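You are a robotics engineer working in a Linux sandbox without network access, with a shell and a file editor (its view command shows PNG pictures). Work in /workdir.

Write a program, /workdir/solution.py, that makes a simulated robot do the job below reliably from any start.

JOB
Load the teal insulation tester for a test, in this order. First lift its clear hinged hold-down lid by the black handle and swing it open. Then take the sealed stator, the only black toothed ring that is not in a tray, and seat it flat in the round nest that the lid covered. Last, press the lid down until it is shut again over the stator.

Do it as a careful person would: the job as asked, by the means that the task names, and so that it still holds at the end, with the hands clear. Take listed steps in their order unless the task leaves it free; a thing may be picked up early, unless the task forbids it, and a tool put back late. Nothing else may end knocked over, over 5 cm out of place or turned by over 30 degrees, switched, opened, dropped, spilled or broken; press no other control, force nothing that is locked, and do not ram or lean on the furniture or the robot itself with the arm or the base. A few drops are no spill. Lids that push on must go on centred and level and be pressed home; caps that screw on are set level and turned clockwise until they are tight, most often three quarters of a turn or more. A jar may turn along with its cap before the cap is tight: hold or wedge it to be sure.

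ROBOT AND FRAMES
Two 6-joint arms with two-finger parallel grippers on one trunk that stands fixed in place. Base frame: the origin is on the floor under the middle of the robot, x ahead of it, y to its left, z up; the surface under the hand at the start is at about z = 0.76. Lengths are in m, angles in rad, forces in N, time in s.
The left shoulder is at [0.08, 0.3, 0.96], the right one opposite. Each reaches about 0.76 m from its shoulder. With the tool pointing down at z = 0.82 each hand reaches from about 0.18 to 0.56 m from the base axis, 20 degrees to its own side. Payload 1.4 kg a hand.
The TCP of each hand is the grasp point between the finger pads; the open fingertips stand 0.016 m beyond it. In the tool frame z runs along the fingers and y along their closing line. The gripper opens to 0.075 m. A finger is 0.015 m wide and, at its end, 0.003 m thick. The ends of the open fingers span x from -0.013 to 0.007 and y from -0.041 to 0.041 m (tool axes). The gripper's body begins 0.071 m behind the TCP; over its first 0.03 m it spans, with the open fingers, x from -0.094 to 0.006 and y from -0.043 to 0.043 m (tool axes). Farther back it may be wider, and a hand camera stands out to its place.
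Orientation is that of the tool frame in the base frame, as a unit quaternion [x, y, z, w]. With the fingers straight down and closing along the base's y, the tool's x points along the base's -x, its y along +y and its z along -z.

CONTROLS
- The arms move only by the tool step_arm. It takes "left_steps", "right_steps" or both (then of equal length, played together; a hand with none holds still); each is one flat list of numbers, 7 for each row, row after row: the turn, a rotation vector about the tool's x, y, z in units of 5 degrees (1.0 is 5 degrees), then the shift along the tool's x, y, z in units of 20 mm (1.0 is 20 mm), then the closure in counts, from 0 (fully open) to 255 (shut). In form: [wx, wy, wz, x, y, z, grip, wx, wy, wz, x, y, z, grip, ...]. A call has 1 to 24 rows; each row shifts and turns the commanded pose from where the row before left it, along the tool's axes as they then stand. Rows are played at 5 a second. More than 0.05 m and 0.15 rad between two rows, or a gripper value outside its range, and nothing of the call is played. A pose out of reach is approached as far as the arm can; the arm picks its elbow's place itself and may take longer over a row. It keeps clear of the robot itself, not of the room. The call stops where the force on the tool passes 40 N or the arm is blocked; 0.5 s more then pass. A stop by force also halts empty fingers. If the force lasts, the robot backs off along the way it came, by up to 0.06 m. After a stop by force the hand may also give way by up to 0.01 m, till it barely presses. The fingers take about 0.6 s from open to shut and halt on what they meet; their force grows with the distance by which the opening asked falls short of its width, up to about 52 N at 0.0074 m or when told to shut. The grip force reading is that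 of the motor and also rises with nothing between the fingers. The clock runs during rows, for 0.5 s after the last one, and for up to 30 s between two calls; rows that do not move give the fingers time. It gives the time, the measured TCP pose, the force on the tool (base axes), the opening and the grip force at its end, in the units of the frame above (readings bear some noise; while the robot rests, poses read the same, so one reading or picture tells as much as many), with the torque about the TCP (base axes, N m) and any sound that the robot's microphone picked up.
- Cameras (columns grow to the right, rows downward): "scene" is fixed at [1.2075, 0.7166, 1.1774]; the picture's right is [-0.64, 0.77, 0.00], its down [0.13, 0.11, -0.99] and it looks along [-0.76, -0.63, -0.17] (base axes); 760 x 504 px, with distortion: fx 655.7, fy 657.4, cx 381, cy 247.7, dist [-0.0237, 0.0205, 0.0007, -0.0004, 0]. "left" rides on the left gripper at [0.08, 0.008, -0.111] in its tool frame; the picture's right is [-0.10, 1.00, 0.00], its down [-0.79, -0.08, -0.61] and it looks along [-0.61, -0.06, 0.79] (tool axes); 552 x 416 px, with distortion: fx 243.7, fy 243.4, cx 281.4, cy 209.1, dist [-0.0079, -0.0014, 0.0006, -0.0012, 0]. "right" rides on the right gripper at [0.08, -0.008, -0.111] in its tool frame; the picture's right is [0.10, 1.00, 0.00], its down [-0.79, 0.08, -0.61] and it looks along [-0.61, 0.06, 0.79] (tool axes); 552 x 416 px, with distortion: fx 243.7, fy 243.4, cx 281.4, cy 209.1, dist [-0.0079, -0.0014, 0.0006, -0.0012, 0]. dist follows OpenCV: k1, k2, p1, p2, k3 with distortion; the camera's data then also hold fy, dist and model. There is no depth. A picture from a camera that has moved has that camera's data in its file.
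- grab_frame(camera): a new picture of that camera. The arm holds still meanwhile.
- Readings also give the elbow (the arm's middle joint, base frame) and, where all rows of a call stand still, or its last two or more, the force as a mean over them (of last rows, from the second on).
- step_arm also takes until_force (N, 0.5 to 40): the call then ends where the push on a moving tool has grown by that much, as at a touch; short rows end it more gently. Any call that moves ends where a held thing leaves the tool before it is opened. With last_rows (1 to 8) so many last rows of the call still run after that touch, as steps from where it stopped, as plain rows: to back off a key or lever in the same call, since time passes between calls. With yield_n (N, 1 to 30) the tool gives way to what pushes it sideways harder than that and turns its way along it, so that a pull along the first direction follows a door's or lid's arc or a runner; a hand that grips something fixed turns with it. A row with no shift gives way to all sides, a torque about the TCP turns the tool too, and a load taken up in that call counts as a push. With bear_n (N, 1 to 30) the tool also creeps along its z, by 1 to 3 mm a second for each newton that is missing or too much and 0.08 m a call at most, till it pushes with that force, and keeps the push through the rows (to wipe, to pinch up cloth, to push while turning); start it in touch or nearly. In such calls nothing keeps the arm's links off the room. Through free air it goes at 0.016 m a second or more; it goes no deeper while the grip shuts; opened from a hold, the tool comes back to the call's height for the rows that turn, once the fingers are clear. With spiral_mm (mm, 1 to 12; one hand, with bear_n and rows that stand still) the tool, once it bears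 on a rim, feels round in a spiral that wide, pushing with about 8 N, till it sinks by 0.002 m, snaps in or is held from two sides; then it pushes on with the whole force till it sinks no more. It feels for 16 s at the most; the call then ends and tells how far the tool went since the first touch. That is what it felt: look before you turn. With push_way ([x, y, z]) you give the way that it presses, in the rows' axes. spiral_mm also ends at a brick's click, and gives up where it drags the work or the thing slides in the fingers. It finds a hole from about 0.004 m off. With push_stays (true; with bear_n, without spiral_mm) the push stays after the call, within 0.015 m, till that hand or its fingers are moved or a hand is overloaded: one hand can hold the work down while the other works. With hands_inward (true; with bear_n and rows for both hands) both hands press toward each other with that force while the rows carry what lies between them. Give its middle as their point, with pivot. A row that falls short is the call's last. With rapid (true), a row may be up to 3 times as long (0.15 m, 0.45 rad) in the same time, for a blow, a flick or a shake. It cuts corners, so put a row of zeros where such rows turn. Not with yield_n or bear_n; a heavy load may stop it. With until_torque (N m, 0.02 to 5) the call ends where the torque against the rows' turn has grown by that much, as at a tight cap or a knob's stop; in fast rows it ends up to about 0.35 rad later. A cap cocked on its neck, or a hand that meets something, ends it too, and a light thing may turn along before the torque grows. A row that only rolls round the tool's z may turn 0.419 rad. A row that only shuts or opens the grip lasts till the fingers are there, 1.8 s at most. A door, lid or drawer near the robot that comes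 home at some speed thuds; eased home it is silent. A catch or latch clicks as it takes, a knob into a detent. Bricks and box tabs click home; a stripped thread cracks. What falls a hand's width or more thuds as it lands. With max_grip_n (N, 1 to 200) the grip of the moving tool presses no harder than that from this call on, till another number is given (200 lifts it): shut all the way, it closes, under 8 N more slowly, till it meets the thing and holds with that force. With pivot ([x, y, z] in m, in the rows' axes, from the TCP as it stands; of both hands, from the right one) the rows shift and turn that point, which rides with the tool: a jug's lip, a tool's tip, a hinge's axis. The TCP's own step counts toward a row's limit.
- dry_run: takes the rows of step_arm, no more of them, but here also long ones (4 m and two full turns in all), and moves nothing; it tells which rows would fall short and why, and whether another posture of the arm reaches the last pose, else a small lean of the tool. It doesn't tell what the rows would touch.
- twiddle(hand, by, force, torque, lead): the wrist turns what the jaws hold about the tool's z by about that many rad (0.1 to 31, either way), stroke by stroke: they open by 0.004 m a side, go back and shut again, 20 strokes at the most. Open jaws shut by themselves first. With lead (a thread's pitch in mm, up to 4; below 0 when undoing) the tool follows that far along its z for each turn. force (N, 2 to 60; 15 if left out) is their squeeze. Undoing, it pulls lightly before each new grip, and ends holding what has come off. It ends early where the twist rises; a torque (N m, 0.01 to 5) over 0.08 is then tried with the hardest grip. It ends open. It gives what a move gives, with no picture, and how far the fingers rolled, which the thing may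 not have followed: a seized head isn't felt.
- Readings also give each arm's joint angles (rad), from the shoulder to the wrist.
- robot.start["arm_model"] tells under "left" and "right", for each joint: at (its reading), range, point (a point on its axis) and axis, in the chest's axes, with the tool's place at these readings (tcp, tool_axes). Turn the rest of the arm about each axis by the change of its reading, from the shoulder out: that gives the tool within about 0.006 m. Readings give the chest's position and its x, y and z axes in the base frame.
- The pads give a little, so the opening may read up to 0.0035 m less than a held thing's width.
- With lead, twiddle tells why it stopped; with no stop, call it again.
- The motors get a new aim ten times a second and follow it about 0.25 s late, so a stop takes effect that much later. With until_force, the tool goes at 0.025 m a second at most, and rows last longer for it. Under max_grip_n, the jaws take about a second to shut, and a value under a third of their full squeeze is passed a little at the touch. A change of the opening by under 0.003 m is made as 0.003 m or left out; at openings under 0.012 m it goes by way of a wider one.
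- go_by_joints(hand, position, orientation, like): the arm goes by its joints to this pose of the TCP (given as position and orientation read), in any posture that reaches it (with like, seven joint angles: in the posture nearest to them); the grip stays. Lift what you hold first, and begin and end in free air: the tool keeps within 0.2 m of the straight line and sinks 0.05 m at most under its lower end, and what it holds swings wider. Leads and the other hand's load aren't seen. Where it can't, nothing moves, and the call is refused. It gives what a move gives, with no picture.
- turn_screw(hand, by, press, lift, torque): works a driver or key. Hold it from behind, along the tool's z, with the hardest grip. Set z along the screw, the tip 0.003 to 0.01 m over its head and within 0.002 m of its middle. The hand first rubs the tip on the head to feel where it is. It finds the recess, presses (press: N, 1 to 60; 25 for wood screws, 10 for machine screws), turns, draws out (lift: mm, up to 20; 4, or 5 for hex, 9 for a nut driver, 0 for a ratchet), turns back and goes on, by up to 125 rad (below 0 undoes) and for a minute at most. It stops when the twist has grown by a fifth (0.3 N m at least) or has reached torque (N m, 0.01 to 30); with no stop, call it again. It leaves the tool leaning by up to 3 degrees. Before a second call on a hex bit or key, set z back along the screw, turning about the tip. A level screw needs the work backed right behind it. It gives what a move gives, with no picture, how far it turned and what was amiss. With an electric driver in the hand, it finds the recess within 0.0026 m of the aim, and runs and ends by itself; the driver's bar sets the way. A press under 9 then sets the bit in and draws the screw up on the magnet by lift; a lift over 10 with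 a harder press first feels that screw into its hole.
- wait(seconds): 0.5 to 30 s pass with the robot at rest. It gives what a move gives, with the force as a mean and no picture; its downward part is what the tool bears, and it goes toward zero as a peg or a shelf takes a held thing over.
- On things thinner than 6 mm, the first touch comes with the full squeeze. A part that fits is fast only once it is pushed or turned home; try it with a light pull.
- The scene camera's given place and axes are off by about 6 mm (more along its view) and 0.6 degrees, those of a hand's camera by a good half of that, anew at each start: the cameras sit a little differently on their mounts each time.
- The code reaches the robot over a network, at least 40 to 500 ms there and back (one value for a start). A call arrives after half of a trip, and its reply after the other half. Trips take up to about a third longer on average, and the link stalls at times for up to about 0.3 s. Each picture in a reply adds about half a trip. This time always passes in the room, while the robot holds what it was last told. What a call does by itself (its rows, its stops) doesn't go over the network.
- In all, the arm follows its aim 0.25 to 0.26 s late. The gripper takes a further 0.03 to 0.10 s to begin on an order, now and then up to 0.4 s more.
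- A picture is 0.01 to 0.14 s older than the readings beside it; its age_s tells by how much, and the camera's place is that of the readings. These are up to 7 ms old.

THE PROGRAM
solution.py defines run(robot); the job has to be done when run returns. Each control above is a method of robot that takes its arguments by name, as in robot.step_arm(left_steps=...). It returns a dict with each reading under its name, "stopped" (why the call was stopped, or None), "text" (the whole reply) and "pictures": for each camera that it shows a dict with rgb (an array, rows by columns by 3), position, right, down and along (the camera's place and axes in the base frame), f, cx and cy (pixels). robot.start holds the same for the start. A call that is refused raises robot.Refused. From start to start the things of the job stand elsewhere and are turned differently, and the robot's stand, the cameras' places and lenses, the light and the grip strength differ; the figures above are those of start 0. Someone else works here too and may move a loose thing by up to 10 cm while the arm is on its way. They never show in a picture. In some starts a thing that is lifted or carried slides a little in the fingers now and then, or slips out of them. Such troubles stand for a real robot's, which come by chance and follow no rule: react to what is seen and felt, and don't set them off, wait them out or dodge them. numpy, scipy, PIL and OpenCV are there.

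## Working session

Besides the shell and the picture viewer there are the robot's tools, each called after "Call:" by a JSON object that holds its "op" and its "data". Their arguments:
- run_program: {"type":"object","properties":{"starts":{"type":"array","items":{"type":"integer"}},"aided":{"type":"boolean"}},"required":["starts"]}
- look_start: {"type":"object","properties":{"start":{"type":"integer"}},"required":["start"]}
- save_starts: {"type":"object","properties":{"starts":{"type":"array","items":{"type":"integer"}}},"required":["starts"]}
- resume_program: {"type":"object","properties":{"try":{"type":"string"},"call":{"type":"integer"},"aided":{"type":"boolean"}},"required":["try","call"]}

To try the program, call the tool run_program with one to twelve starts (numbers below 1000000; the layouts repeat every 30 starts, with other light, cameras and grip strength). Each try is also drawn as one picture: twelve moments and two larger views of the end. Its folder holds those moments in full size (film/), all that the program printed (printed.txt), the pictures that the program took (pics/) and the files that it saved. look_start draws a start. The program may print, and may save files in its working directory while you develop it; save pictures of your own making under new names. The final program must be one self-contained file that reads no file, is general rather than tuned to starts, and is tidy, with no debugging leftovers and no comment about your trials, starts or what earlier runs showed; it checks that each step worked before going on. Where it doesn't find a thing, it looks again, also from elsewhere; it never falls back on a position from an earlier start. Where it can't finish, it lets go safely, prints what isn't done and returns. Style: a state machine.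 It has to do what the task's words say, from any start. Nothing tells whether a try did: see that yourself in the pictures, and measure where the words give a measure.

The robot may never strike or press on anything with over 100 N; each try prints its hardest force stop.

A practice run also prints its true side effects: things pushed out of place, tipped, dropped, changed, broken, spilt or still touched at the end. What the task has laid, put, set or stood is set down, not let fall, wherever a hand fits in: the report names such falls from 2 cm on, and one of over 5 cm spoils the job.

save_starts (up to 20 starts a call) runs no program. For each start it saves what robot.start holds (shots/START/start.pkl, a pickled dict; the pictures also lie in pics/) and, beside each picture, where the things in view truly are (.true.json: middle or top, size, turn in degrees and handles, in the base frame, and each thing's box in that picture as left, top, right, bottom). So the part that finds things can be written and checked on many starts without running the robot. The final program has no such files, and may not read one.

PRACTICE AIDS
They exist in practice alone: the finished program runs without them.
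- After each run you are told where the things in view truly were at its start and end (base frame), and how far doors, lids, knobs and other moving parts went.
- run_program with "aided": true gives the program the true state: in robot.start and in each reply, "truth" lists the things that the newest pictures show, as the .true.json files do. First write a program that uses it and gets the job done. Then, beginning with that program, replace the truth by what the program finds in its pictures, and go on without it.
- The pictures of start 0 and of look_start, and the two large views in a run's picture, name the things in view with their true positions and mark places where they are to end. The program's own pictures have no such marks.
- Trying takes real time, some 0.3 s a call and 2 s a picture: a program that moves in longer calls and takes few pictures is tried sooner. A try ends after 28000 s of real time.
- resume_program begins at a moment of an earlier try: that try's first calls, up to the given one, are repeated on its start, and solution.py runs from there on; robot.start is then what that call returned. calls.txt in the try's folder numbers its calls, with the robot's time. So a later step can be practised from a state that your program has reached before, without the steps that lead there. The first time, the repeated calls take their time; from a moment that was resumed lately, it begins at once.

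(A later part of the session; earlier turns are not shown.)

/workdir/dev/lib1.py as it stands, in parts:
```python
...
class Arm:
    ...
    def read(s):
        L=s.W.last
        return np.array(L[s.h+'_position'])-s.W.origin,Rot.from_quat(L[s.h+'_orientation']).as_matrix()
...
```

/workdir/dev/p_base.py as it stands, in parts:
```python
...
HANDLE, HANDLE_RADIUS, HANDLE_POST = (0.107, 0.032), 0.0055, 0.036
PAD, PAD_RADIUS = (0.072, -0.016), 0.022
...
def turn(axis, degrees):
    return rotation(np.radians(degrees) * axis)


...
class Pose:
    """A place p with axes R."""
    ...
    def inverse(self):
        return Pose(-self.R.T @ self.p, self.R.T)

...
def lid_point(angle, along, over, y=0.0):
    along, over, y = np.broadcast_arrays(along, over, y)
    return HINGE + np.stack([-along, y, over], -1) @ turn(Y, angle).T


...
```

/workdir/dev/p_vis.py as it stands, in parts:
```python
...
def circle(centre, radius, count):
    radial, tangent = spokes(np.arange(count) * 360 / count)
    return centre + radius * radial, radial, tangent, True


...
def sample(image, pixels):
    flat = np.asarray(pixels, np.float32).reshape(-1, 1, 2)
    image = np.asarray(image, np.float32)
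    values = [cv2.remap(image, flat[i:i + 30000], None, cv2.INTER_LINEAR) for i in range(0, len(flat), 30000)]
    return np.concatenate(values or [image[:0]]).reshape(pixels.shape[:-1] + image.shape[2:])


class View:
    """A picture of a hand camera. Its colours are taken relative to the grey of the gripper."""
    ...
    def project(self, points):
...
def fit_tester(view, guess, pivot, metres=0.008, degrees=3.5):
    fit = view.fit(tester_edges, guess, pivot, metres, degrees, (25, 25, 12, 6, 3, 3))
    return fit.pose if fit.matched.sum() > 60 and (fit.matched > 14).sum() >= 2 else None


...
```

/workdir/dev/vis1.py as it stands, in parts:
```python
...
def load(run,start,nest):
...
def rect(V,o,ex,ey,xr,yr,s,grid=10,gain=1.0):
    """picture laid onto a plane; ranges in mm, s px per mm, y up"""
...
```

```bash
cd /workdir; f=$(ls -d runs/*|tail -1); echo $f; awk '/== FIND_STATOR/{p=1} p' $f/printed.txt | cut -c1-170 | head -170
```

```text
runs/009_start17
== FIND_STATOR
find_stator:758  opening 0.075 -> 0.0745 0.0 pos [-132.3   41.7  945.6] 
find_stator:760  l t64 k0.0 pos [-250.   -65.7  961.6] err [-0.3  1.6  1.6] [-0.2 -0.6  0.8] lead [ 0.3 -1.6 -1.6] w 0.0745 0.0 
   look#6 find_stator:761  creep [ 0.1 -0.2 -0.3] LID 95.0 ST [-219. -185.  760.] yaw 1.0 tilt 0
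      fit tester [57 11 39 13] [0.95 0.92 0.75 0.76] [ -5.1   5.3 813.4] tilt 1.0 yaw 0.9
      sight True error [-6.4  0.1 -2.3] [ 0.6 -2.3 -0.9]
      fit stator [15  0 14] [0.19 0.   0.29] [ 126.3 -113.2  812.4] tilt 2.3 yaw 8.7
      fit stator [10  0 11] [0.12 0.   0.22] [ 212.1 -138.4  761.1] tilt 1.3 yaw 4.7
      fit stator [47 32 29] [0.65 1.   0.81] [-218.5 -185.5  757.9] tilt 1.9 yaw 1.1
      fit stator [23  0  0] [0.38 0.   0.  ] [ 250.6 -173.   760.8] tilt 3.9 yaw 20.0
      fit stator [5 0 4] [0.12 0.   0.13] [-482.  -304.6  758.4] tilt 1.6 yaw 5.0
== GRASP_STATOR
grasp_stator:808 opening 0.045 -> 0.0475 0.1 pos [-247.8  -66.1  959. ] 
grasp_stator:810 l t69 k0.0 pos [-224.2 -146.   914.7] err [-0.3  1.2  7. ] [-0.6 -0.3 -0.1] lead [ 0.3 -1.2 -7. ] w 0.0445 0.0 
grasp_stator:811 l t70 k0.0 pos [-221.2 -150.8  845.9] err [-0.3 -1.1  7.4] [-0.8 -0.4 -0.2] lead [ 0.3  1.1 -7.4] w 0.0445 0.1 
   look#7 follow_stato:789  creep [ 0.4 -0.5  0.1] LID 95.0 ST [-219. -185.  760.] yaw 1.0 tilt 0
      fit stator [50 29 39] [0.69 0.91 0.89] [-216.5 -186.8  758.9] tilt 0.6 yaw 0.8
grasp_stator:813 l t72 k1 pos [-216.3 -151.2  814.4] err [-3.3  3.4 -5.9] [1.3 0.3 0.6] lead [ 3.6 -2.3 -1.5] w 0.0445 0.1 
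grasp_stator:813 l t72 k1 pos [-212.3 -153.8  817.4] err [ 0.7  0.8 -2.9] [ 0.   0.2 -0. ] lead [ 2.9 -3.1  1.4] w 0.0445 0.0 
grasp_stator:814 l t73 k1 pos [-208.7 -158.9  810.9] err [ 0.2 -0.5  3.4] [-0.2 -0.  -0.1] lead [ 2.8 -2.6 -2. ] w 0.0445 0.0 
grasp_stator:814 l t74 k1 pos [-208.6 -159.3  807.3] err [ 0.3 -0.9 -0.2] [-0.2  0.  -0. ] lead [ 2.5 -1.7 -1.8] w 0.0445 0.1 
   look#8 follow_stato:789  creep [ 0.3 -0.2  0.4] LID 95.0 ST [-219. -185.  760.] yaw 1.0 tilt 0
      fit stator [48 26 35] [0.7  0.81 0.81] [-215.7 -186.4  759.2] tilt 0.3 yaw 0.9
grasp_stator:816 l t75 k1 pos [-206.2 -159.1  805.5] err [ 0.5 -0.3  1.6] [ 0.2 -0.5 -0.1] lead [ 2.  -1.4 -3.4] w 0.0445 0.1 
grasp_stator:816 l t76 k1 pos [-205.6 -159.   804. ] err [ 1.1 -0.2  0.1] [ 0.1 -0.2 -0.1] lead [ 0.9 -1.1 -3.6] w 0.0445 0.1 
grasp_stator:818 l t77 k1 pos [-205.8 -158.4  795.3] err [-1.1  2.3 -2.1] [ 0.3  0.1 -0.1] lead [ 2.  -3.5 -1.4] w 0.0445 0.1 
grasp_stator:818 l t78 k1 pos [-202.  -165.1  793.6] err [ 0.7 -2.4  2.6] [-0.4 -0.1 -0.1] lead [ 1.3 -1.1 -4. ] w 0.0445 0.1 
grasp_stator:818 l t79 k1 pos [-200.7 -164.6  786.2] err [ 0.3 -0.2  0.7] [-0.3  0.3 -0.1] lead [ 1.1 -0.9 -4.7] w 0.0445 0.0 
grasp_stator:819 l t80 k1 pos [-201.5 -164.2  782.4] err [-1.1  0.8 -1.3] [0.1 0.2 0.1] lead [ 2.2 -1.6 -3.3] w 0.0445 0.0 
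grasp_stator:819 l t80 k1 pos [-200.4 -164.9  784.2] err [-0.   0.1  0.5] [-0.1  0.1  0.2] lead [ 2.2 -1.7 -3.8] w 0.0445 0.1 
   look#9 follow_stato:789  creep [ 0.6 -0.1 -0.3] LID 95.0 ST [-219. -185.  760.] yaw 1.0 tilt 0
      fit stator [40 16 19] [0.62 0.76 0.45] [-216.5 -186.2  759.8] tilt 0.8 yaw 0.9
grasp_stator:822 opening 0 -> 0.0293 56.0 pos [-200.5 -165.9  784.2] 
grasp_stator:823 l t84 k1 pos [-207.5 -153.9  794.3] err [ -7.   12.  -29.9] [3.4 2.2 0.2] lead [  9.3 -12.7  26.1] w 0.0293 55.6 
   look#10 see_held:796  creep [ 0.3 -0.4  0.6] LID 95.0 ST [-223. -175.  768.] yaw 6.0 tilt 4
      fit stator [32 15 25] [0.55 0.75 0.62] [-221.  -174.7  769.5] tilt 4.2 yaw 6.4
== SEAT_STATOR
seat_stator:837  l t87 k1 pos [-160.3   19.9  817.7] err [-1.9 -5.7  9. ] [-0.6  0.6 -0.9] lead [11.2 -7.  17. ] w 0.0293 55.9 
   look#11 see_held:796  creep [ 0.6 -0.1 -0.3] LID 95.0 ST [-161.   -6.  796.] yaw 43.0 tilt 1
      fit stator [32 14 24] [0.55 0.7  0.6 ] [-157.9   -6.   794.1] tilt 1.2 yaw 42.5
seat_stator:839  l t89 k1 pos [-154.7   24.2  874.2] err [-1.5 -1.4 -4.6] [-0.3  0.5  0.3] lead [12.7 -5.6 21.6] w 0.0293 55.6 
seat_stator:840  l t90 k1 pos [-80.2  25.4 886.3] err [ 3.  -0.2 10.5] [-0.9 -1.4  0.9] lead [ 9.6 -5.4 11.1] w 0.0293 55.3 
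   look#12 see_held:796  creep [ 0.6 -0.2  0.3] LID 95.0 ST [-80.  -2. 866.] yaw 0.0 tilt 2
      fit stator [27 16 26] [0.47 0.8  0.65] [-74.1  -1.  862.6] tilt 2.7 yaw 44.5
      fit tester [32 18 54 28] [0.97 0.9  0.6  0.53] [  4.5  -0.2 811.1] tilt 1.3 yaw 359.5
      sight True error [-9.9 -1.5  0.4] [ 1.5 -1.3 -0.4]
seat_stator:842  l t92 k1 pos [-73.4  27.1 869.4] err [-3.7  1.2 -2.1] [ 0.4  0.5 -0.1] lead [13.4 -6.6 13.2] w 0.0293 55.7 
seat_stator:842  l t92 k1 pos [-68.8  25.4 872.3] err [ 0.9 -0.5  0.8] [-0.1 -0.2 -0.1] lead [12.5 -6.1 12.3] w 0.0293 55.6 
seat_stator:843  l t94 k1 pos [ -2.3  25.  870.9] err [ 2.4 -0.9  1.4] [-0.5 -0.5  0. ] lead [10.1 -5.2 10.9] w 0.0293 56.0 
   look#13 see_held:796  creep [ 0.6 -0.1  0.3] LID 95.0 ST [  1.  -2. 847.] yaw 43.0 tilt 1
      fit stator [29 14 26] [0.5  0.7  0.65] [  1.3  -0.7 846.9] tilt 0.4 yaw 43.6
      fit tester [40  8 26 27] [0.91 0.67 0.84 0.5 ] [ -0.4   1.  812.8] tilt 0.1 yaw 360.0
      sight True error [-9.4 -2.6 -0.4] [ 1.6 -1.2 -0.4]
seat_stator:845  l t95 k1 pos [ -2.6  24.2 864.9] err [ 1.1 -1.4  4.9] [-0.1  0.4 -0. ] lead [ 9.1 -3.8  6. ] w 0.0291 55.4 
seat_stator:845  l t96 k1 pos [ -5.6  26.3 852.5] err [-1.9  0.7 -7.5] [ 0.1  0.6 -0. ] lead [11.  -4.5 13.5] w 0.0291 55.2 
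seat_stator:845  l t97 k1 pos [ -5.   25.5 855.1] err [-1.3 -0.1 -4.9] [ 0.4  0.6 -0.3] lead [12.4 -4.4 18.5] w 0.0291 55.1 
seat_stator:845  l t98 k1 pos [ -3.7  26.3 856.7] err [-0.   0.7 -3.3] [ 0.3  0.2 -0.1] lead [12.4 -5.1 21.8] w 0.0291 55.3 
seat_stator:845  l t98 k1 pos [ -3.4  26.6 856.8] err [ 0.3  1.  -3.2] [ 0.2  0.3 -0. ] lead [12.1 -6.1 25. ] w 0.0291 55.2 
seat_stator:845  l t99 k1 pos [ -2.8  25.8 857.7] err [ 0.9  0.2 -2.3] [ 0.1 -0.1 -0. ] lead [11.3 -6.3 27.3] w 0.0291 55.0 
   look#14 see_held:796  creep [ 0.6 -0.3 -0. ] LID 95.0 ST [  0.   1. 833.] yaw 43.0 tilt 1
      fit stator [29 16 25] [0.49 0.84 0.62] [  0.7   0.2 833.7] tilt 0.2 yaw 43.5
      fit tester [34  8 24  8] [0.92 0.67 0.75 0.33] [ -0.   -0.8 813.4] tilt 0.1 yaw 0.0
      sight True error [-9.3 -1.8 -1.8] [ 1.6 -1.2 -0.4]
seat_stator:848  l t100 k1 pos [ -3.2  26.3 855.9] err [0.3 0.7 1.9] [0.2 0.1 0. ] lead [11.  -6.9 25.4] w 0.0291 55.1 
seat_stator:848  l t102 k1 pos [ -3.1  25.9 851.2] err [0.4 0.3 3.2] [-0.2 -0.4 -0. ] lead [10.7 -7.2 22.1] w 0.0291 55.1 
seat_stator:848  l t102 k1 pos [ -3.2  24.8 849.9] err [ 0.3 -0.8  6.9] [-0.3 -0.6  0.1] lead [10.4 -6.4 15.2] w 0.0291 55.2 
seat_stator:848  l t104 k1 pos [ -2.4  25.5 846. ] err [ 1.1 -0.1  6. ] [-0.3 -0.6  0.1] lead [ 9.3 -6.2  9.1] w 0.0291 54.9 
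   look#15 see_held:796  creep [ 0.  -0.5 -0.4] LID 95.0 ST [  0.   1. 824.] yaw 44.0 tilt 2
      fit stator [31 14 23] [0.53 0.74 0.57] [  1.8  -0.5 822. ] tilt 0.8 yaw 43.7
      fit tester [28  6 22 10] [0.8  0.5  0.67 0.62] [ -0.1  -0.8 811.1] tilt 0.1 yaw 359.8
      sight True error [-9.3 -1.  -0.9] [ 1.6 -1.  -0.3]
seat_stator:850  opening 0.04 -> 0.0401 0.1 pos [ -1.1  24.8 847.8] 
seat_stator:852  l t106 k0.0 pos [-17.4  29.3 882.8] err [ 2.3  1.3 -5.9] [-0.2 -0.1 -0.1] lead [-2.3 -1.3  5.9] w 0.0401 0.1 
   look#16 seat_stator:853  creep [ 0.3 -0.2  0.1] LID 95.0 ST [  1.   1. 812.] yaw 44.0 tilt 0
== CHECK_SEAT
check_seat:857   opening 0.075 -> 0.075 0.1 pos [-17.2  30.1 882. ] 
inspect:678      l t110 k0.0 pos [-125.3   40.2  949.3] err [ 4.7  0.2 -0.7] [-0.4 -0.6  0.7] lead [-4.7 -0.2  0.7] w 0.075 0.1 
   look#17 inspect:679  creep [ 0.4 -0.1 -0. ] LID 95.0 ST [  1.   1. 812.] yaw 44.0 tilt 0
      fit tester [24 20 42  5] [0.4  1.   0.57 0.14] [ -1.9  -1.1 807.6] tilt 1.2 yaw 359.3
      sight True error [-10.7  -2.4   1.2] [ 2.  -2.2  0.4]
      fit stator [48 25 34] [0.63 0.78 0.81] [  4.2  -1.6 810. ] tilt 1.2 yaw 43.9
inspect:678      l t111 k0.0 pos [-147.9   78.2  969.4] err [ 2.1 -1.8 -0.6] [ 0.1 -0.6  0.2] lead [-2.1  1.8  0.6] w 0.075 0.1 
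   look#18 inspect:679  creep [ 0.4 -0.3 -0.1] LID 95.0 ST [  1.   1. 812.] yaw 44.0 tilt 0
      fit tester [29 17 56 12] [0.48 0.85 0.67 0.32] [ -0.3   2.4 812.8] tilt 0.9 yaw 0.7
      sight True error [-8.1 -1.2  0.8] [ 1.3 -1.7 -0.2]
      fit stator [57 28 41] [0.75 0.88 0.89] [  3.8  -0.9 809.1] tilt 2.1 yaw 43.6
inspect:678      l t113 k0.0 pos [-152.1   -8.1  951.9] err [-2.1  1.9  1.9] [-0.4 -0.3 -0.4] lead [ 2.1 -1.9 -1.9] w 0.075 0.1 
   look#19 inspect:679  creep [ 0.7 -0.  -0. ] LID 95.0 ST [  1.   1. 812.] yaw 44.0 tilt 0
      fit tester [28 19 53 63] [0.47 0.95 0.65 0.65] [  0.3  -0.2 812.1] tilt 0.1 yaw 359.9
      sight True error [-8.5 -1.   0.5] [ 1.2 -1.8 -0.2]
      fit stator [44 22 45] [0.66 0.69 0.94] [  2.6   0.2 809.8] tilt 2.2 yaw 43.5
== CHECK_SHUT
inspect:678      l t114 k0.0 pos [-131.6   41.4  945.3] err [-1.6  1.4 -4.7] [0.4 0.3 0.5] lead [ 1.6 -1.4  4.7] w 0.075 0.0 
   look#20 inspect:679  creep [0.7 0.1 0. ] LID 95.0 ST [  1.   1. 812.] yaw 44.0 tilt 0
      fit tester [28 20 43  5] [0.47 1.   0.52 0.13] [ -0.3  -0.7 812. ] tilt 0.9 yaw 0.2
      sight True error [-6.8 -1.7  2.3] [ 2.  -1.2 -0.4]
      lid 93.0
== DRAW_LID
draw_lid:872     opening 0 -> 0.0 43.3 pos [-130.2   40.   946.7] 
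draw_lid:875     l t118 k0.0 pos [  -3.6   -1.5 1023.5] err [-5.3 -1.2  3.8] [-0.3 -0.1 -0.1] lead [ 5.3  1.2 -3.8] w 0.0 43.4 
draw_lid:876     l t119 k0.0 pos [  78.3   -0.4 1007.9] err [-3.4 -0.1  6.2] [-0.4 -1.   0.5] lead [ 3.4  0.1 -6.2] w 0.0 43.1 
draw_lid:877     l t120 k1 pos [ 81.1  -0.  993.7] err [-0.6  0.3  2. ] [-0.1  0.4 -0.1] lead [ 3.9 -0.1 -8.3] w 0.0 42.9 
   look#21 draw_lid:878  creep [1.1 0.4 0.2] LID 95.0 ST [  1.   1. 812.] yaw 44.0 tilt 0
draw_lid:881     l t122 k0.0 pos [ 80.9  -2.8 987. ] err [ 9.1 -5.2 30.2] [-2.7 -4.9 -0.4] lead [ -9.1   5.2 -30.2] w 0.0 43.4 
draw_lid:881     l t123 k0.0 pos [ 67.2  -3.1 987.2] err [10.6 -5.5 30.3] [-2.7 -5.3 -0.5] lead [-10.6   5.5 -30.3] w 0.0 43.0 
draw_lid:881     l t124 k0.0 pos [ 51.9  -3.4 986. ] err [10.5 -5.8 30.8] [-2.6 -5.1 -0.4] lead [-10.5   5.8 -30.8] w 0.0 43.1 
draw_lid:881     l t125 k0.0 pos [ 37.8  -3.2 983.7] err [11.2 -5.6 32.1] [-2.7 -5.4 -0.3] lead [-11.2   5.6 -32.1] w 0.0 43.3 
draw_lid:881     l t126 k0.0 pos [ 23.3  -3.4 979. ] err [11.  -5.8 32.8] [-2.7 -5.2 -0.2] lead [-11.    5.8 -32.8] w 0.0 43.1 
draw_lid:881     l t127 k0.0 pos [  9.8  -3.6 972.7] err [11.1 -6.  33.5] [-2.8 -5.2 -0.1] lead [-11.1   6.  -33.5] w 0.0 42.8 
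draw_lid:881     l t128 k0.0 pos [ -5.3  -2.6 959.4] err [ 8.5 -5.  28.9] [-2.4 -4.4 -0.2] lead [ -8.5   5.  -28.9] w 0.0 42.9 
draw_lid:882     l t129 k0.0 pos [ -7.1  -0.1 954.9] err [-1.8  2.5 -4.5] [0.4 0.6 0.1] lead [ 1.8 -2.5  4.5] w 0.0 42.9 
draw_lid:883     l t130 k0.0 pos [ -9.4   0.3 963.3] err [ -2.3   0.4 -11.6] [ 0.6  0.7 -0.2] lead [ 2.3 -0.4 11.6] w 0.0 43.1 
draw_lid:884     l t132 k0.0 pos [-54.2  14.5 975.2] err [ 0.3  1.8 -5.7] [ 0.4  0.4 -0.3] lead [-0.3 -1.8  5.7] w 0.0 43.1 
== CHECK_SHUT
inspect:678      l t133 k0.0 pos [-131.9   41.2  942.7] err [-1.9  1.2 -7.3] [ 1.  -0.  -0.1] lead [ 1.9 -1.2  7.3] w 0.0 43.0 
   look#22 inspect:679  creep [ 0.7  0.  -0.1] LID 46.3 ST [  1.   1. 812.] yaw 44.0 tilt 0
      fit tester [23 19 42 33] [0.38 0.95 0.51 0.56] [  0.5   1.  812.4] tilt 0.4 yaw 0.2
      sight True error [-7.4 -1.3  1.4] [ 1.5 -1.3 -0.5]
      lid None
inspect:678      l t134 k0.0 pos [-149.2   78.4  968.5] err [ 0.8 -1.6 -1.5] [-0.1 -0.3  0.3] lead [-0.8  1.6  1.5] w 0.0 43.5 
   look#23 inspect:679  creep [ 0.5 -0.2 -0. ] LID 46.3 ST [  1.   1. 812.] yaw 44.0 tilt 0
      fit tester [26 20 51 36] [0.43 1.   0.61 0.55] [ -1.4   0.  810.4] tilt 0.1 yaw 0.2
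      sight True error [-5.7 -1.1  3.2] [ 1.7 -1.3 -0.7]
      lid 13.0
== PRESS_LID
take_handle:713  opening 0.032 -> 0.0319 0.1 pos [-147.4   79.1  970.4] 
take_handle:714  l t140 k0.0 pos [-72.8   8.5 957.5] err [-0.6  2.6  5.1] [-0.2 -0.4 -0.2] lead [ 0.6 -2.6 -5.1] w 0.0319 0.1 
take_handle:715  l t140 k0.0 pos [-60.3   2.9 932.5] err [-5.2  3.5 -2.8] [0.5 0.8 0. ] lead [ 5.2 -3.5  2.8] w 0.0319 0.0 
   look#24 take_handle:716  creep [1.3 0.4 0.4] LID 46.3 ST [  1.   1. 812.] yaw 44.0 tilt 0
      fit tester [32  0 37 26] [0.6  0.   0.9  0.43] [  4.2   0.8 814.3] tilt 0.1 yaw 359.4
      sight True error [-9.8 -2.4  0.9] [ 1.6 -1.2 -0.1]
HITCH the left arm was stopped: stopped in row 2 (left hand): the force on the tool passed its limit at 40 N (the readings are from after the stop); the commanded pose is
withdraw:902     l t143 k0.0 pos [-51.2  -4.3 930.3] err [0. 0. 0.] [ 0.  -0.  -0.1] lead [0. 0. 0.] w 0.0319 0.2 
withdraw:904     opening 0.0319 -> 0.0319 0.1 pos [-51.2  -4.3 930.3] 
withdraw:905     l t145 k0.0 pos [-77.9  21.3 957.8] err [ 3.3 -1.7 -1.8] [-0.1 -0.3  0.3] lead [-3.3  1.7  1.8] w 0.0319 0.1 
withdraw:906     l t146 k0.0 pos [-77.8  21.  957.4] err [ 0.1 -0.3 -0.4] [-0.   0.   0.1] lead [-0.1  0.3  0.4] w 0.0319 0.0 
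== CHECK_SHUT
inspect:678      l t150 k0.0 pos [-129.3   40.4  943.2] err [ 0.7  0.4 -6.8] [0.1 0.5 0.1] lead [-0.7 -0.4  6.8] w 0.0319 0.0 
   look#25 inspect:679  creep [ 0.4 -0.1  0.1] LID 46.2 ST [  1.   1. 812.] yaw 44.0 tilt 0
      fit tester [26 19 48 16] [0.43 0.95 0.6  0.39] [ -3.1  -1.9 810.5] tilt 0.3 yaw 0.1
      sight True error [-7.2 -0.7  2. ] [ 1.8 -1.5 -0.2]
      lid 48.0
== PRESS_LID
take_handle:713  opening 0.032 -> 0.0319 0.0 pos [-126.7   42.3  944.5] 
take_handle:714  l t155 k0.0 pos [ -11.6    6.3 1011.7] err [-0.4  0.4  4.2] [ 0.3 -0.8 -0.2] lead [ 0.4 -0.4 -4.2] w 0.0319 0.0 
take_handle:715  l t156 k0.0 pos [ -1.3   0.7 986.3] err [-2.9  1.3 -0.7] [ 0.7  0.4 -0.2] lead [ 2.9 -1.3  0.7] w 0.0319 0.0 
   look#26 take_handle:716  creep [0.4 0.2 0.3] LID 46.2 ST [  1.   1. 812.] yaw 44.0 tilt 0
      fit tester [31  0 22 27] [0.52 0.   0.56 0.79] [  2.6   3.8 813.3] tilt 1.3 yaw 1.1
      sight True error [-7.3 -1.3  0.8] [ 0.7 -0.7 -1.3]
take_handle:717  l t157 k1 pos [ 11.9  -4.7 978.4] err [ 2.5 -0.2  3.7] [-0.7 -0.3 -0.2] lead [ 0.4 -1.  -3. ] w 0.0319 0.2 
take_handle:717  l t158 k1 pos [ 10.   -4.1 970.8] err [ 0.6  0.4 -3.9] [0.2 0.2 0.2] lead [-0.2 -1.4  0.9] w 0.0319 0.0 
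take_handle:717  l t159 k1 pos [  9.7  -4.5 971. ] err [ 0.3 -0.  -3.7] [0.1 0.2 0.1] lead [-0.5 -1.4  4.6] w 0.0319 0.1 
take_handle:717  l t160 k1 pos [ 10.1  -4.8 975.4] err [ 0.7 -0.3  0.7] [ 0.  -0.   0.1] lead [-1.3 -1.   3.9] w 0.0319 0.0 
take_handle:718  l t161 k1 pos [ 21.5 -11.  955.6] err [-3.2  1.2  5.5] [ 0.1 -0.  -0. ] lead [ 2.  -2.3 -1.6] w 0.0319 0.1 
take_handle:719  l t162 k1 pos [ 24.8 -12.3 950.9] err [ 0.1 -0.1  0.8] [0.1 0.  0.1] lead [ 1.9 -2.2 -2.3] w 0.0319 0.0 
take_handle:720  opening 0 -> 0.0097 19.8 pos [ 25.1 -12.9 949.9] 
press_lid:892    l t165 k0.9 pos [ 20.1 -14.  947.7] err [ 4.5 -1.8  2.4] [ 0.2 -1.6 -0.6] lead [-3.1  0.3 -3.6] w 0.0097 20.4 
press_lid:892    l t166 k0.9 pos [ 10.3 -13.1 940.6] err [ 3.4 -0.9  1. ] [ 0.7 -0.8 -0.5] lead [-6.2  1.2 -4.3] w 0.0097 19.6 
press_lid:892    l t167 k0.9 pos [ -1.4 -11.7 929.3] err [-0.2  0.5 -3.8] [ 0.5  0.3 -0.1] lead [-5.3  0.5 -0.1] w 0.0095 19.1 
press_lid:892    l t168 k0.9 pos [ -8.7 -11.8 921.6] err [-0.1  0.4 -4.3] [0.6 0.  0.1] lead [-4.7  0.   4.2] w 0.0097 19.5 
press_lid:892    l t169 k0.9 pos [-14.4 -12.  914.1] err [ 0.9  0.2 -3.9] [0.4 0.2 0.3] lead [-5.2 -0.2  7.7] w 0.0097 19.4 
press_lid:892    l t171 k0.9 pos [-18.9 -12.7 908.3] err [ 2.5 -0.5 -1.3] [ 0.2 -1.1  0. ] lead [-7.1  0.3  8.2] w 0.0097 20.6 
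press_lid:892    l t172 k0.9 pos [-24.3 -13.8 899.3] err [ 2.2 -1.6 -1.3] [-0.  -0.1  0.1] lead [-8.6  1.8  8.7] w 0.0099 21.1 
press_lid:892    l t173 k0.9 pos [-27.4 -14.5 894. ] err [ 3.4 -2.3  2.8] [-0.7 -0.6 -0.6] lead [-11.1   3.9   5.1] w 0.0101 21.4 
press_lid:892    l t174 k0.9 pos [-36.  -12.4 885.4] err [-1.9 -0.2  3.9] [-0.1  0.4 -0.1] lead [-8.1  3.7  0.7] w 0.0099 21.5 
press_lid:895    l t175 k0.9 pos [-35.4 -12.2 884. ] err [-1.3  0.  10.5] [ 0.  -0.1 -0.3] lead [-6.1  3.3 -9.9] w 0.0099 20.0 
press_lid:895    l t176 k0.9 pos [-36.5 -11.4 878.5] err [-2.4  0.8  5. ] [ 0.3 -0.4  0. ] lead [ -3.1   2.1 -13.9] w 0.0099 21.0 
press_lid:895    l t178 k0.9 pos [-36.3 -11.5 878.2] err [-2.2  0.7  4.7] [ 0.1 -0.3  0. ] lead [ -0.6   1.2 -17.2] w 0.0099 21.2 
leave_handle:729 l t178 k0.0 pos [-36.5 -12.  879.3] err [-0.2 -0.5  1.1] [ 0.2 -0.3 -0.2] lead [ 0.2  0.5 -1.1] w 0.0097 20.0 
leave_handle:730 opening 0.02 -> 0.0198 0.0 pos [-36.4 -11.7 879.1] 
```

```bash
cd /workdir/dev; cat > ld.py <<'E'
exec(open('/workdir/dev/p_base.py').read()+open('/workdir/dev/p_vis.py').read())
import pickle,glob,sys
np.set_printoptions(precision=4,suppress=True,linewidth=170)
def views(run):
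    f=glob.glob(f'/workdir/runs/{int(run):03d}_*/log.pkl')[0]; out=[]
    for i,e in enumerate(pickle.load(open(f,'rb'))):
        V=View(e['pic'],Pose(*e['tool']),Pose(*e['mount']),e['opening']); V.e=e; V.tool=Pose(*e['tool']); V.name=f"{run}/{i} {e['tag']}"; V.T=e['truth']; out.append(V)
    return out
def sighted(V):
    T=fit_tester(V,Pose(),V.tool.p)
    if T: V.camera=T.inverse()@V.camera; V.tool=T.inverse()@V.tool
    return T
def draw(V,pts=(),s=1,flip=True,gamma=0.8):
    im=cv2.resize(V.picture['rgb'][...,::-1],None,fx=s,fy=s,interpolation=cv2.INTER_CUBIC); im=(255*(im/255.)**gamma).astype(np.uint8)
    for P,c in pts:
        for u in V.project(P):
            if abs(u).max()<2000: cv2.circle(im,(int((u[0]+.5)*s),int((u[1]+.5)*s)),1 if s>1.6 else 0,c,-1)
    if flip: im=np.ascontiguousarray(im[::-1,::-1])
    cv2.putText(im,V.name,(3,12),0,0.45,(0,255,255),1)
    return im
def sheet(ims,cols,out='/workdir/pics/m.png'):
    ims=list(ims)
    while len(ims)%cols: ims.append(ims[0]*0)
    cv2.imwrite(out,np.vstack([np.hstack(ims[i:i+cols]) for i in range(0,len(ims),cols)]))
E
python3 - <<'E'
exec(open('ld.py').read())
Vs=views(9)
print([(i,V.T['tester nest']['top'][:2]) for i,V in enumerate(Vs) if 'tester nest' in V.T][-9:])
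sheet([draw(Vs[i]) for i in (0,2,4,9,13,15,20,22,23,25,26,27)],3)
E
```

```text
[(19, [0.595, 0.015]), (20, [0.595, 0.015]), (21, [0.595, 0.015]), (22, [0.595, 0.015]), (23, [0.595, 0.015]), (24, [0.595, 0.015]), (25, [0.595, 0.015]), (26, [0.595, 0.015]), (27, [0.589, 0.017])]
```

View /workdir/pics/m.png

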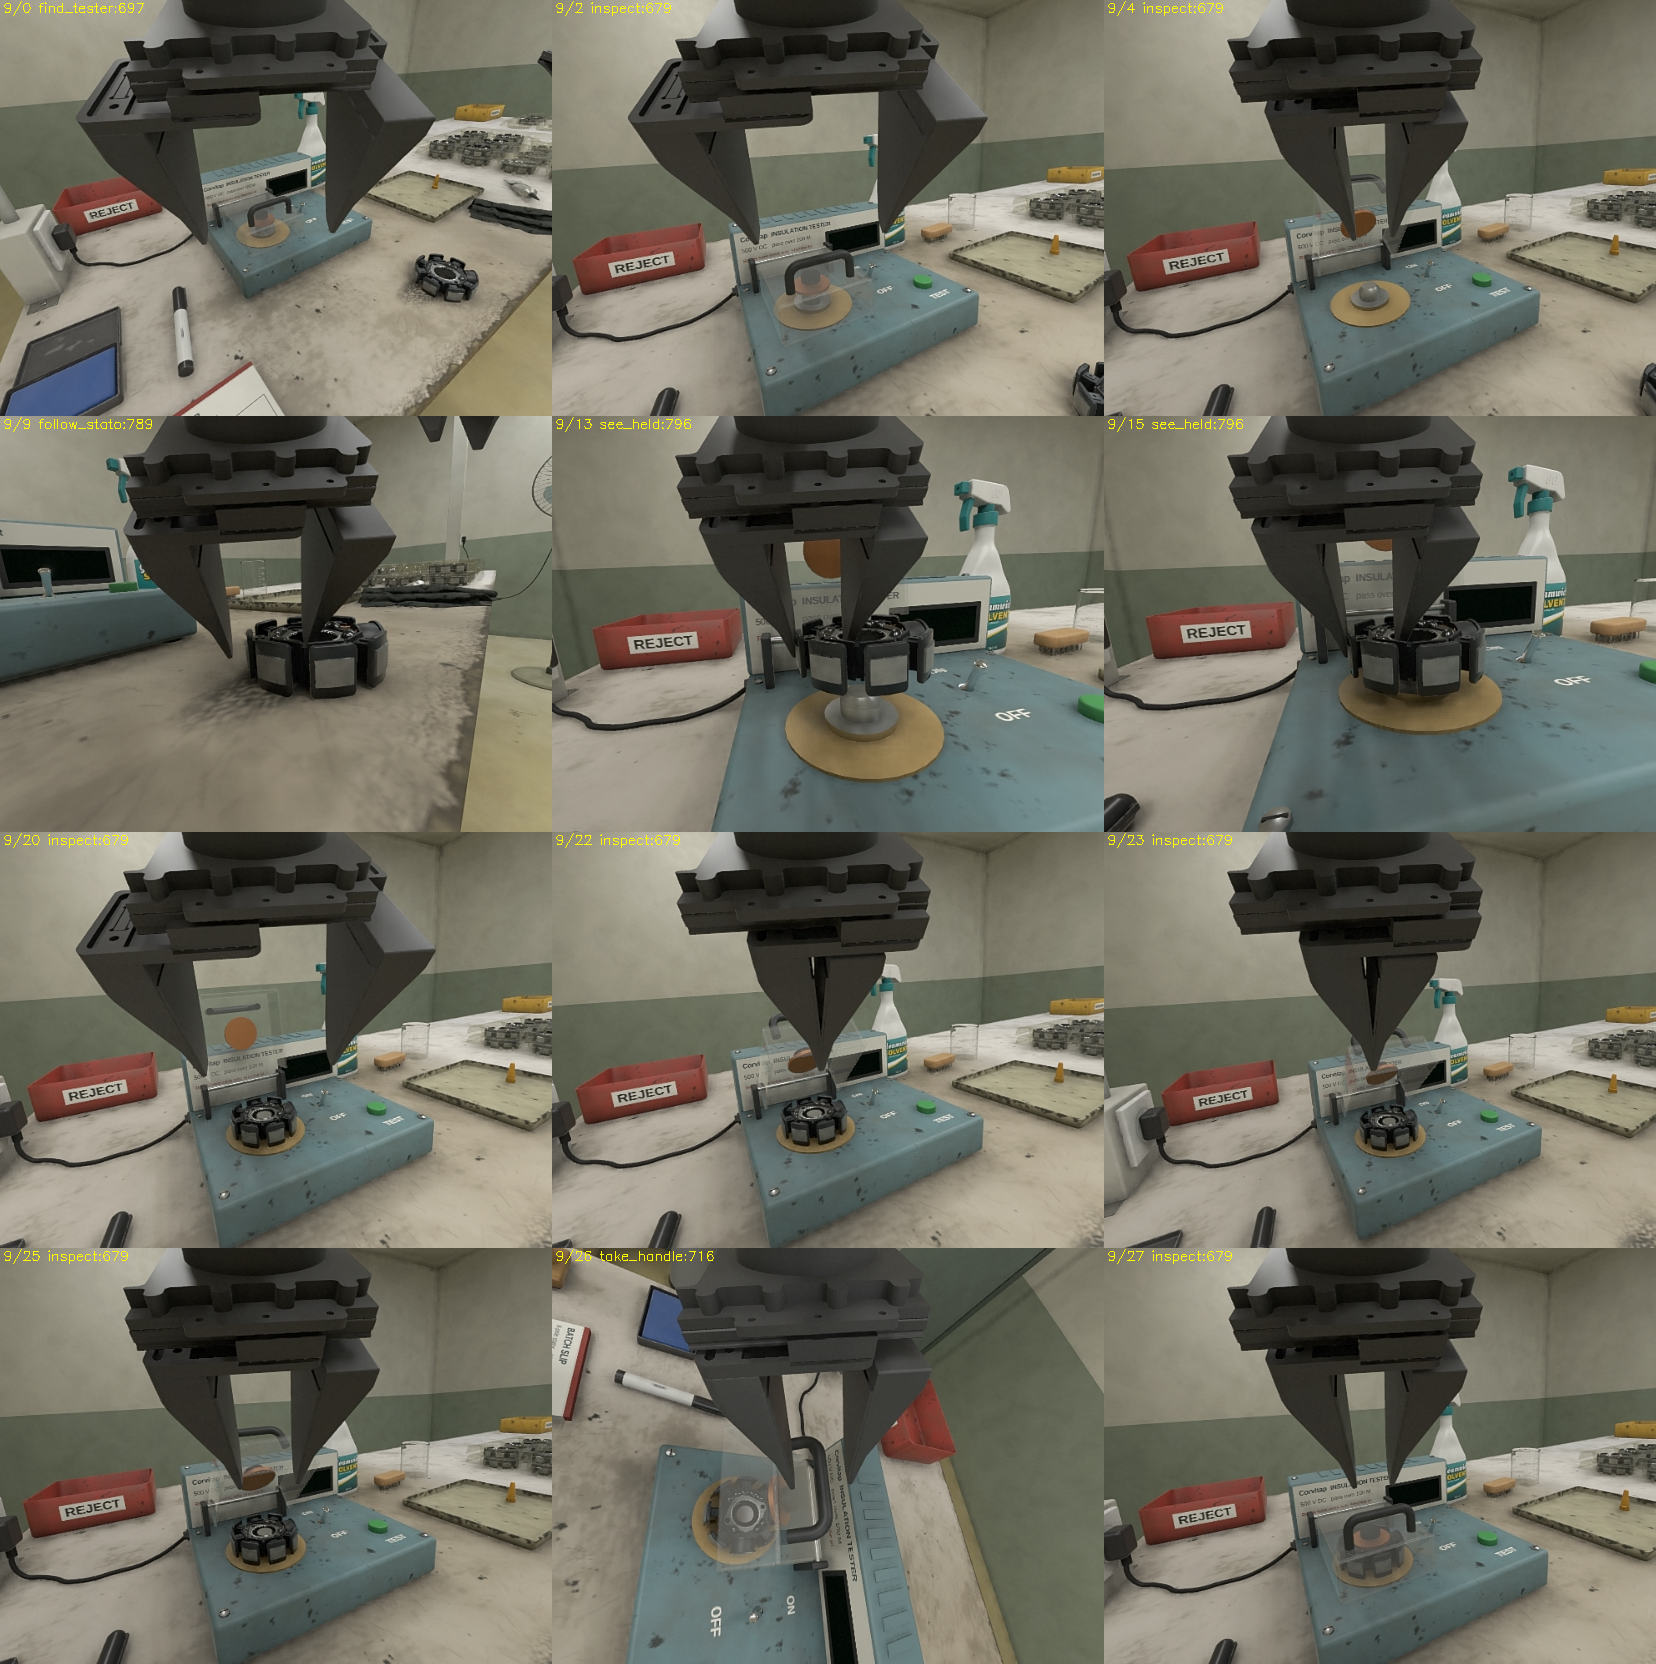

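```bash
cd /workdir/dev; python3 - <<'E'
exec(open('ld.py').read())
import vis1
Vs=views(9)
ims=[]
for i in (1,2,3,4,5,13,19,20,22,23,24,25,26,27):
    V=Vs[i]
    if i==1: continue
    sighted(V); a=V.T['tester lid']['now']
    im=V.picture['rgb'].astype(np.float32)+2; r,c=im.shape[:2]; g=im[int(r*.89):int(r*.985),int(c*.4):int(c*.62)].mean((0,1)); im=cv2.GaussianBlur(im/g,(0,0),1.3)
    rim=circle(0*Z,0.013,8)[0]
    col=sample(im,V.project(lid_point(a,PAD[0]+rim[:,0],-0.013,rim[:,1])))
    print(i,a,'u',np.log(col[:,0]/col[:,1]).round(2),'v',np.log(col[:,2]/col[:,1]).round(2))
    if i in (13,19,24,26):
        V.pic=V.picture
        ims.append(vis1.rect(V,[0.095,0,0.8],[0,-1,0],[0,0,1],(-90,200),(0,105),3))
        ims.append(vis1.rect(V,lid_point(a,HANDLE[0],0),[0,-1,0],turn(Y,a)@Z,(-145,145),(-50,55),3))
sheet(ims,2)
E
```

```text
2 -0.0 u [ 0.16  0.17  0.2   0.13 -0.03 -0.02  0.17  0.19] v [-0.   -0.   -0.03  0.01  0.08  0.09 -0.01 -0.04]
3 -0.0 u [ 0.18  0.2   0.22 -0.    0.    0.16  0.3   0.24] v [-0.1  -0.11 -0.12 -0.01 -0.   -0.1  -0.2  -0.14]
4 55.6 u [0.48 0.04 0.03 0.04 0.37 0.47 0.47 0.48] v [-0.65 -0.03 -0.02 -0.02 -0.39 -0.6  -0.62 -0.62]
5 95.0 u [0.35 0.44 0.44 0.45 0.44 0.44 0.17 0.05] v [-0.28 -0.4  -0.43 -0.42 -0.43 -0.43 -0.13 -0.04]
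13 95.0 u [-0.01  0.17  0.47  0.47  0.46  0.1   0.05  0.1 ] v [-0.03 -0.16 -0.57 -0.62 -0.6  -0.1  -0.04 -0.08]
19 95.0 u [-0.03 -0.02 -0.01 -0.   -0.02  0.38  0.44  0.37] v [ 0.04  0.03 -0.    0.01  0.04 -0.33 -0.43 -0.31]
20 95.0 u [0.44 0.44 0.44 0.44 0.44 0.44 0.44 0.44] v [-0.42 -0.42 -0.42 -0.44 -0.43 -0.44 -0.44 -0.42]
22 46.3 u [0.24 0.36 0.37 0.37 0.37 0.36 0.09 0.09] v [-0.19 -0.4  -0.44 -0.45 -0.46 -0.43 -0.08 -0.06]
23 46.3 u [0.09 0.12 0.29 0.31 0.31 0.28 0.27 0.12] v [ 0.01 -0.03 -0.31 -0.35 -0.32 -0.3  -0.29 -0.03]
24 46.3 u [0.13 0.13 0.05 0.06 0.05 0.07 0.15 0.23] v [-0.05 -0.08 -0.05 -0.05 -0.05 -0.06 -0.11 -0.17]
25 46.2 u [0.2  0.32 0.37 0.37 0.35 0.35 0.36 0.3 ] v [-0.11 -0.32 -0.45 -0.45 -0.42 -0.43 -0.44 -0.31]
26 46.2 u [0.18 0.1  0.1  0.03 0.02 0.13 0.14 0.11] v [-0.13 -0.06 -0.09 -0.07 -0.06 -0.12 -0.11 -0.07]
27 -0.0 u [ 0.15  0.17  0.2   0.12 -0.03 -0.02  0.17  0.2 ] v [ 0.01 -0.   -0.03  0.02  0.1   0.09 -0.01 -0.03]
```

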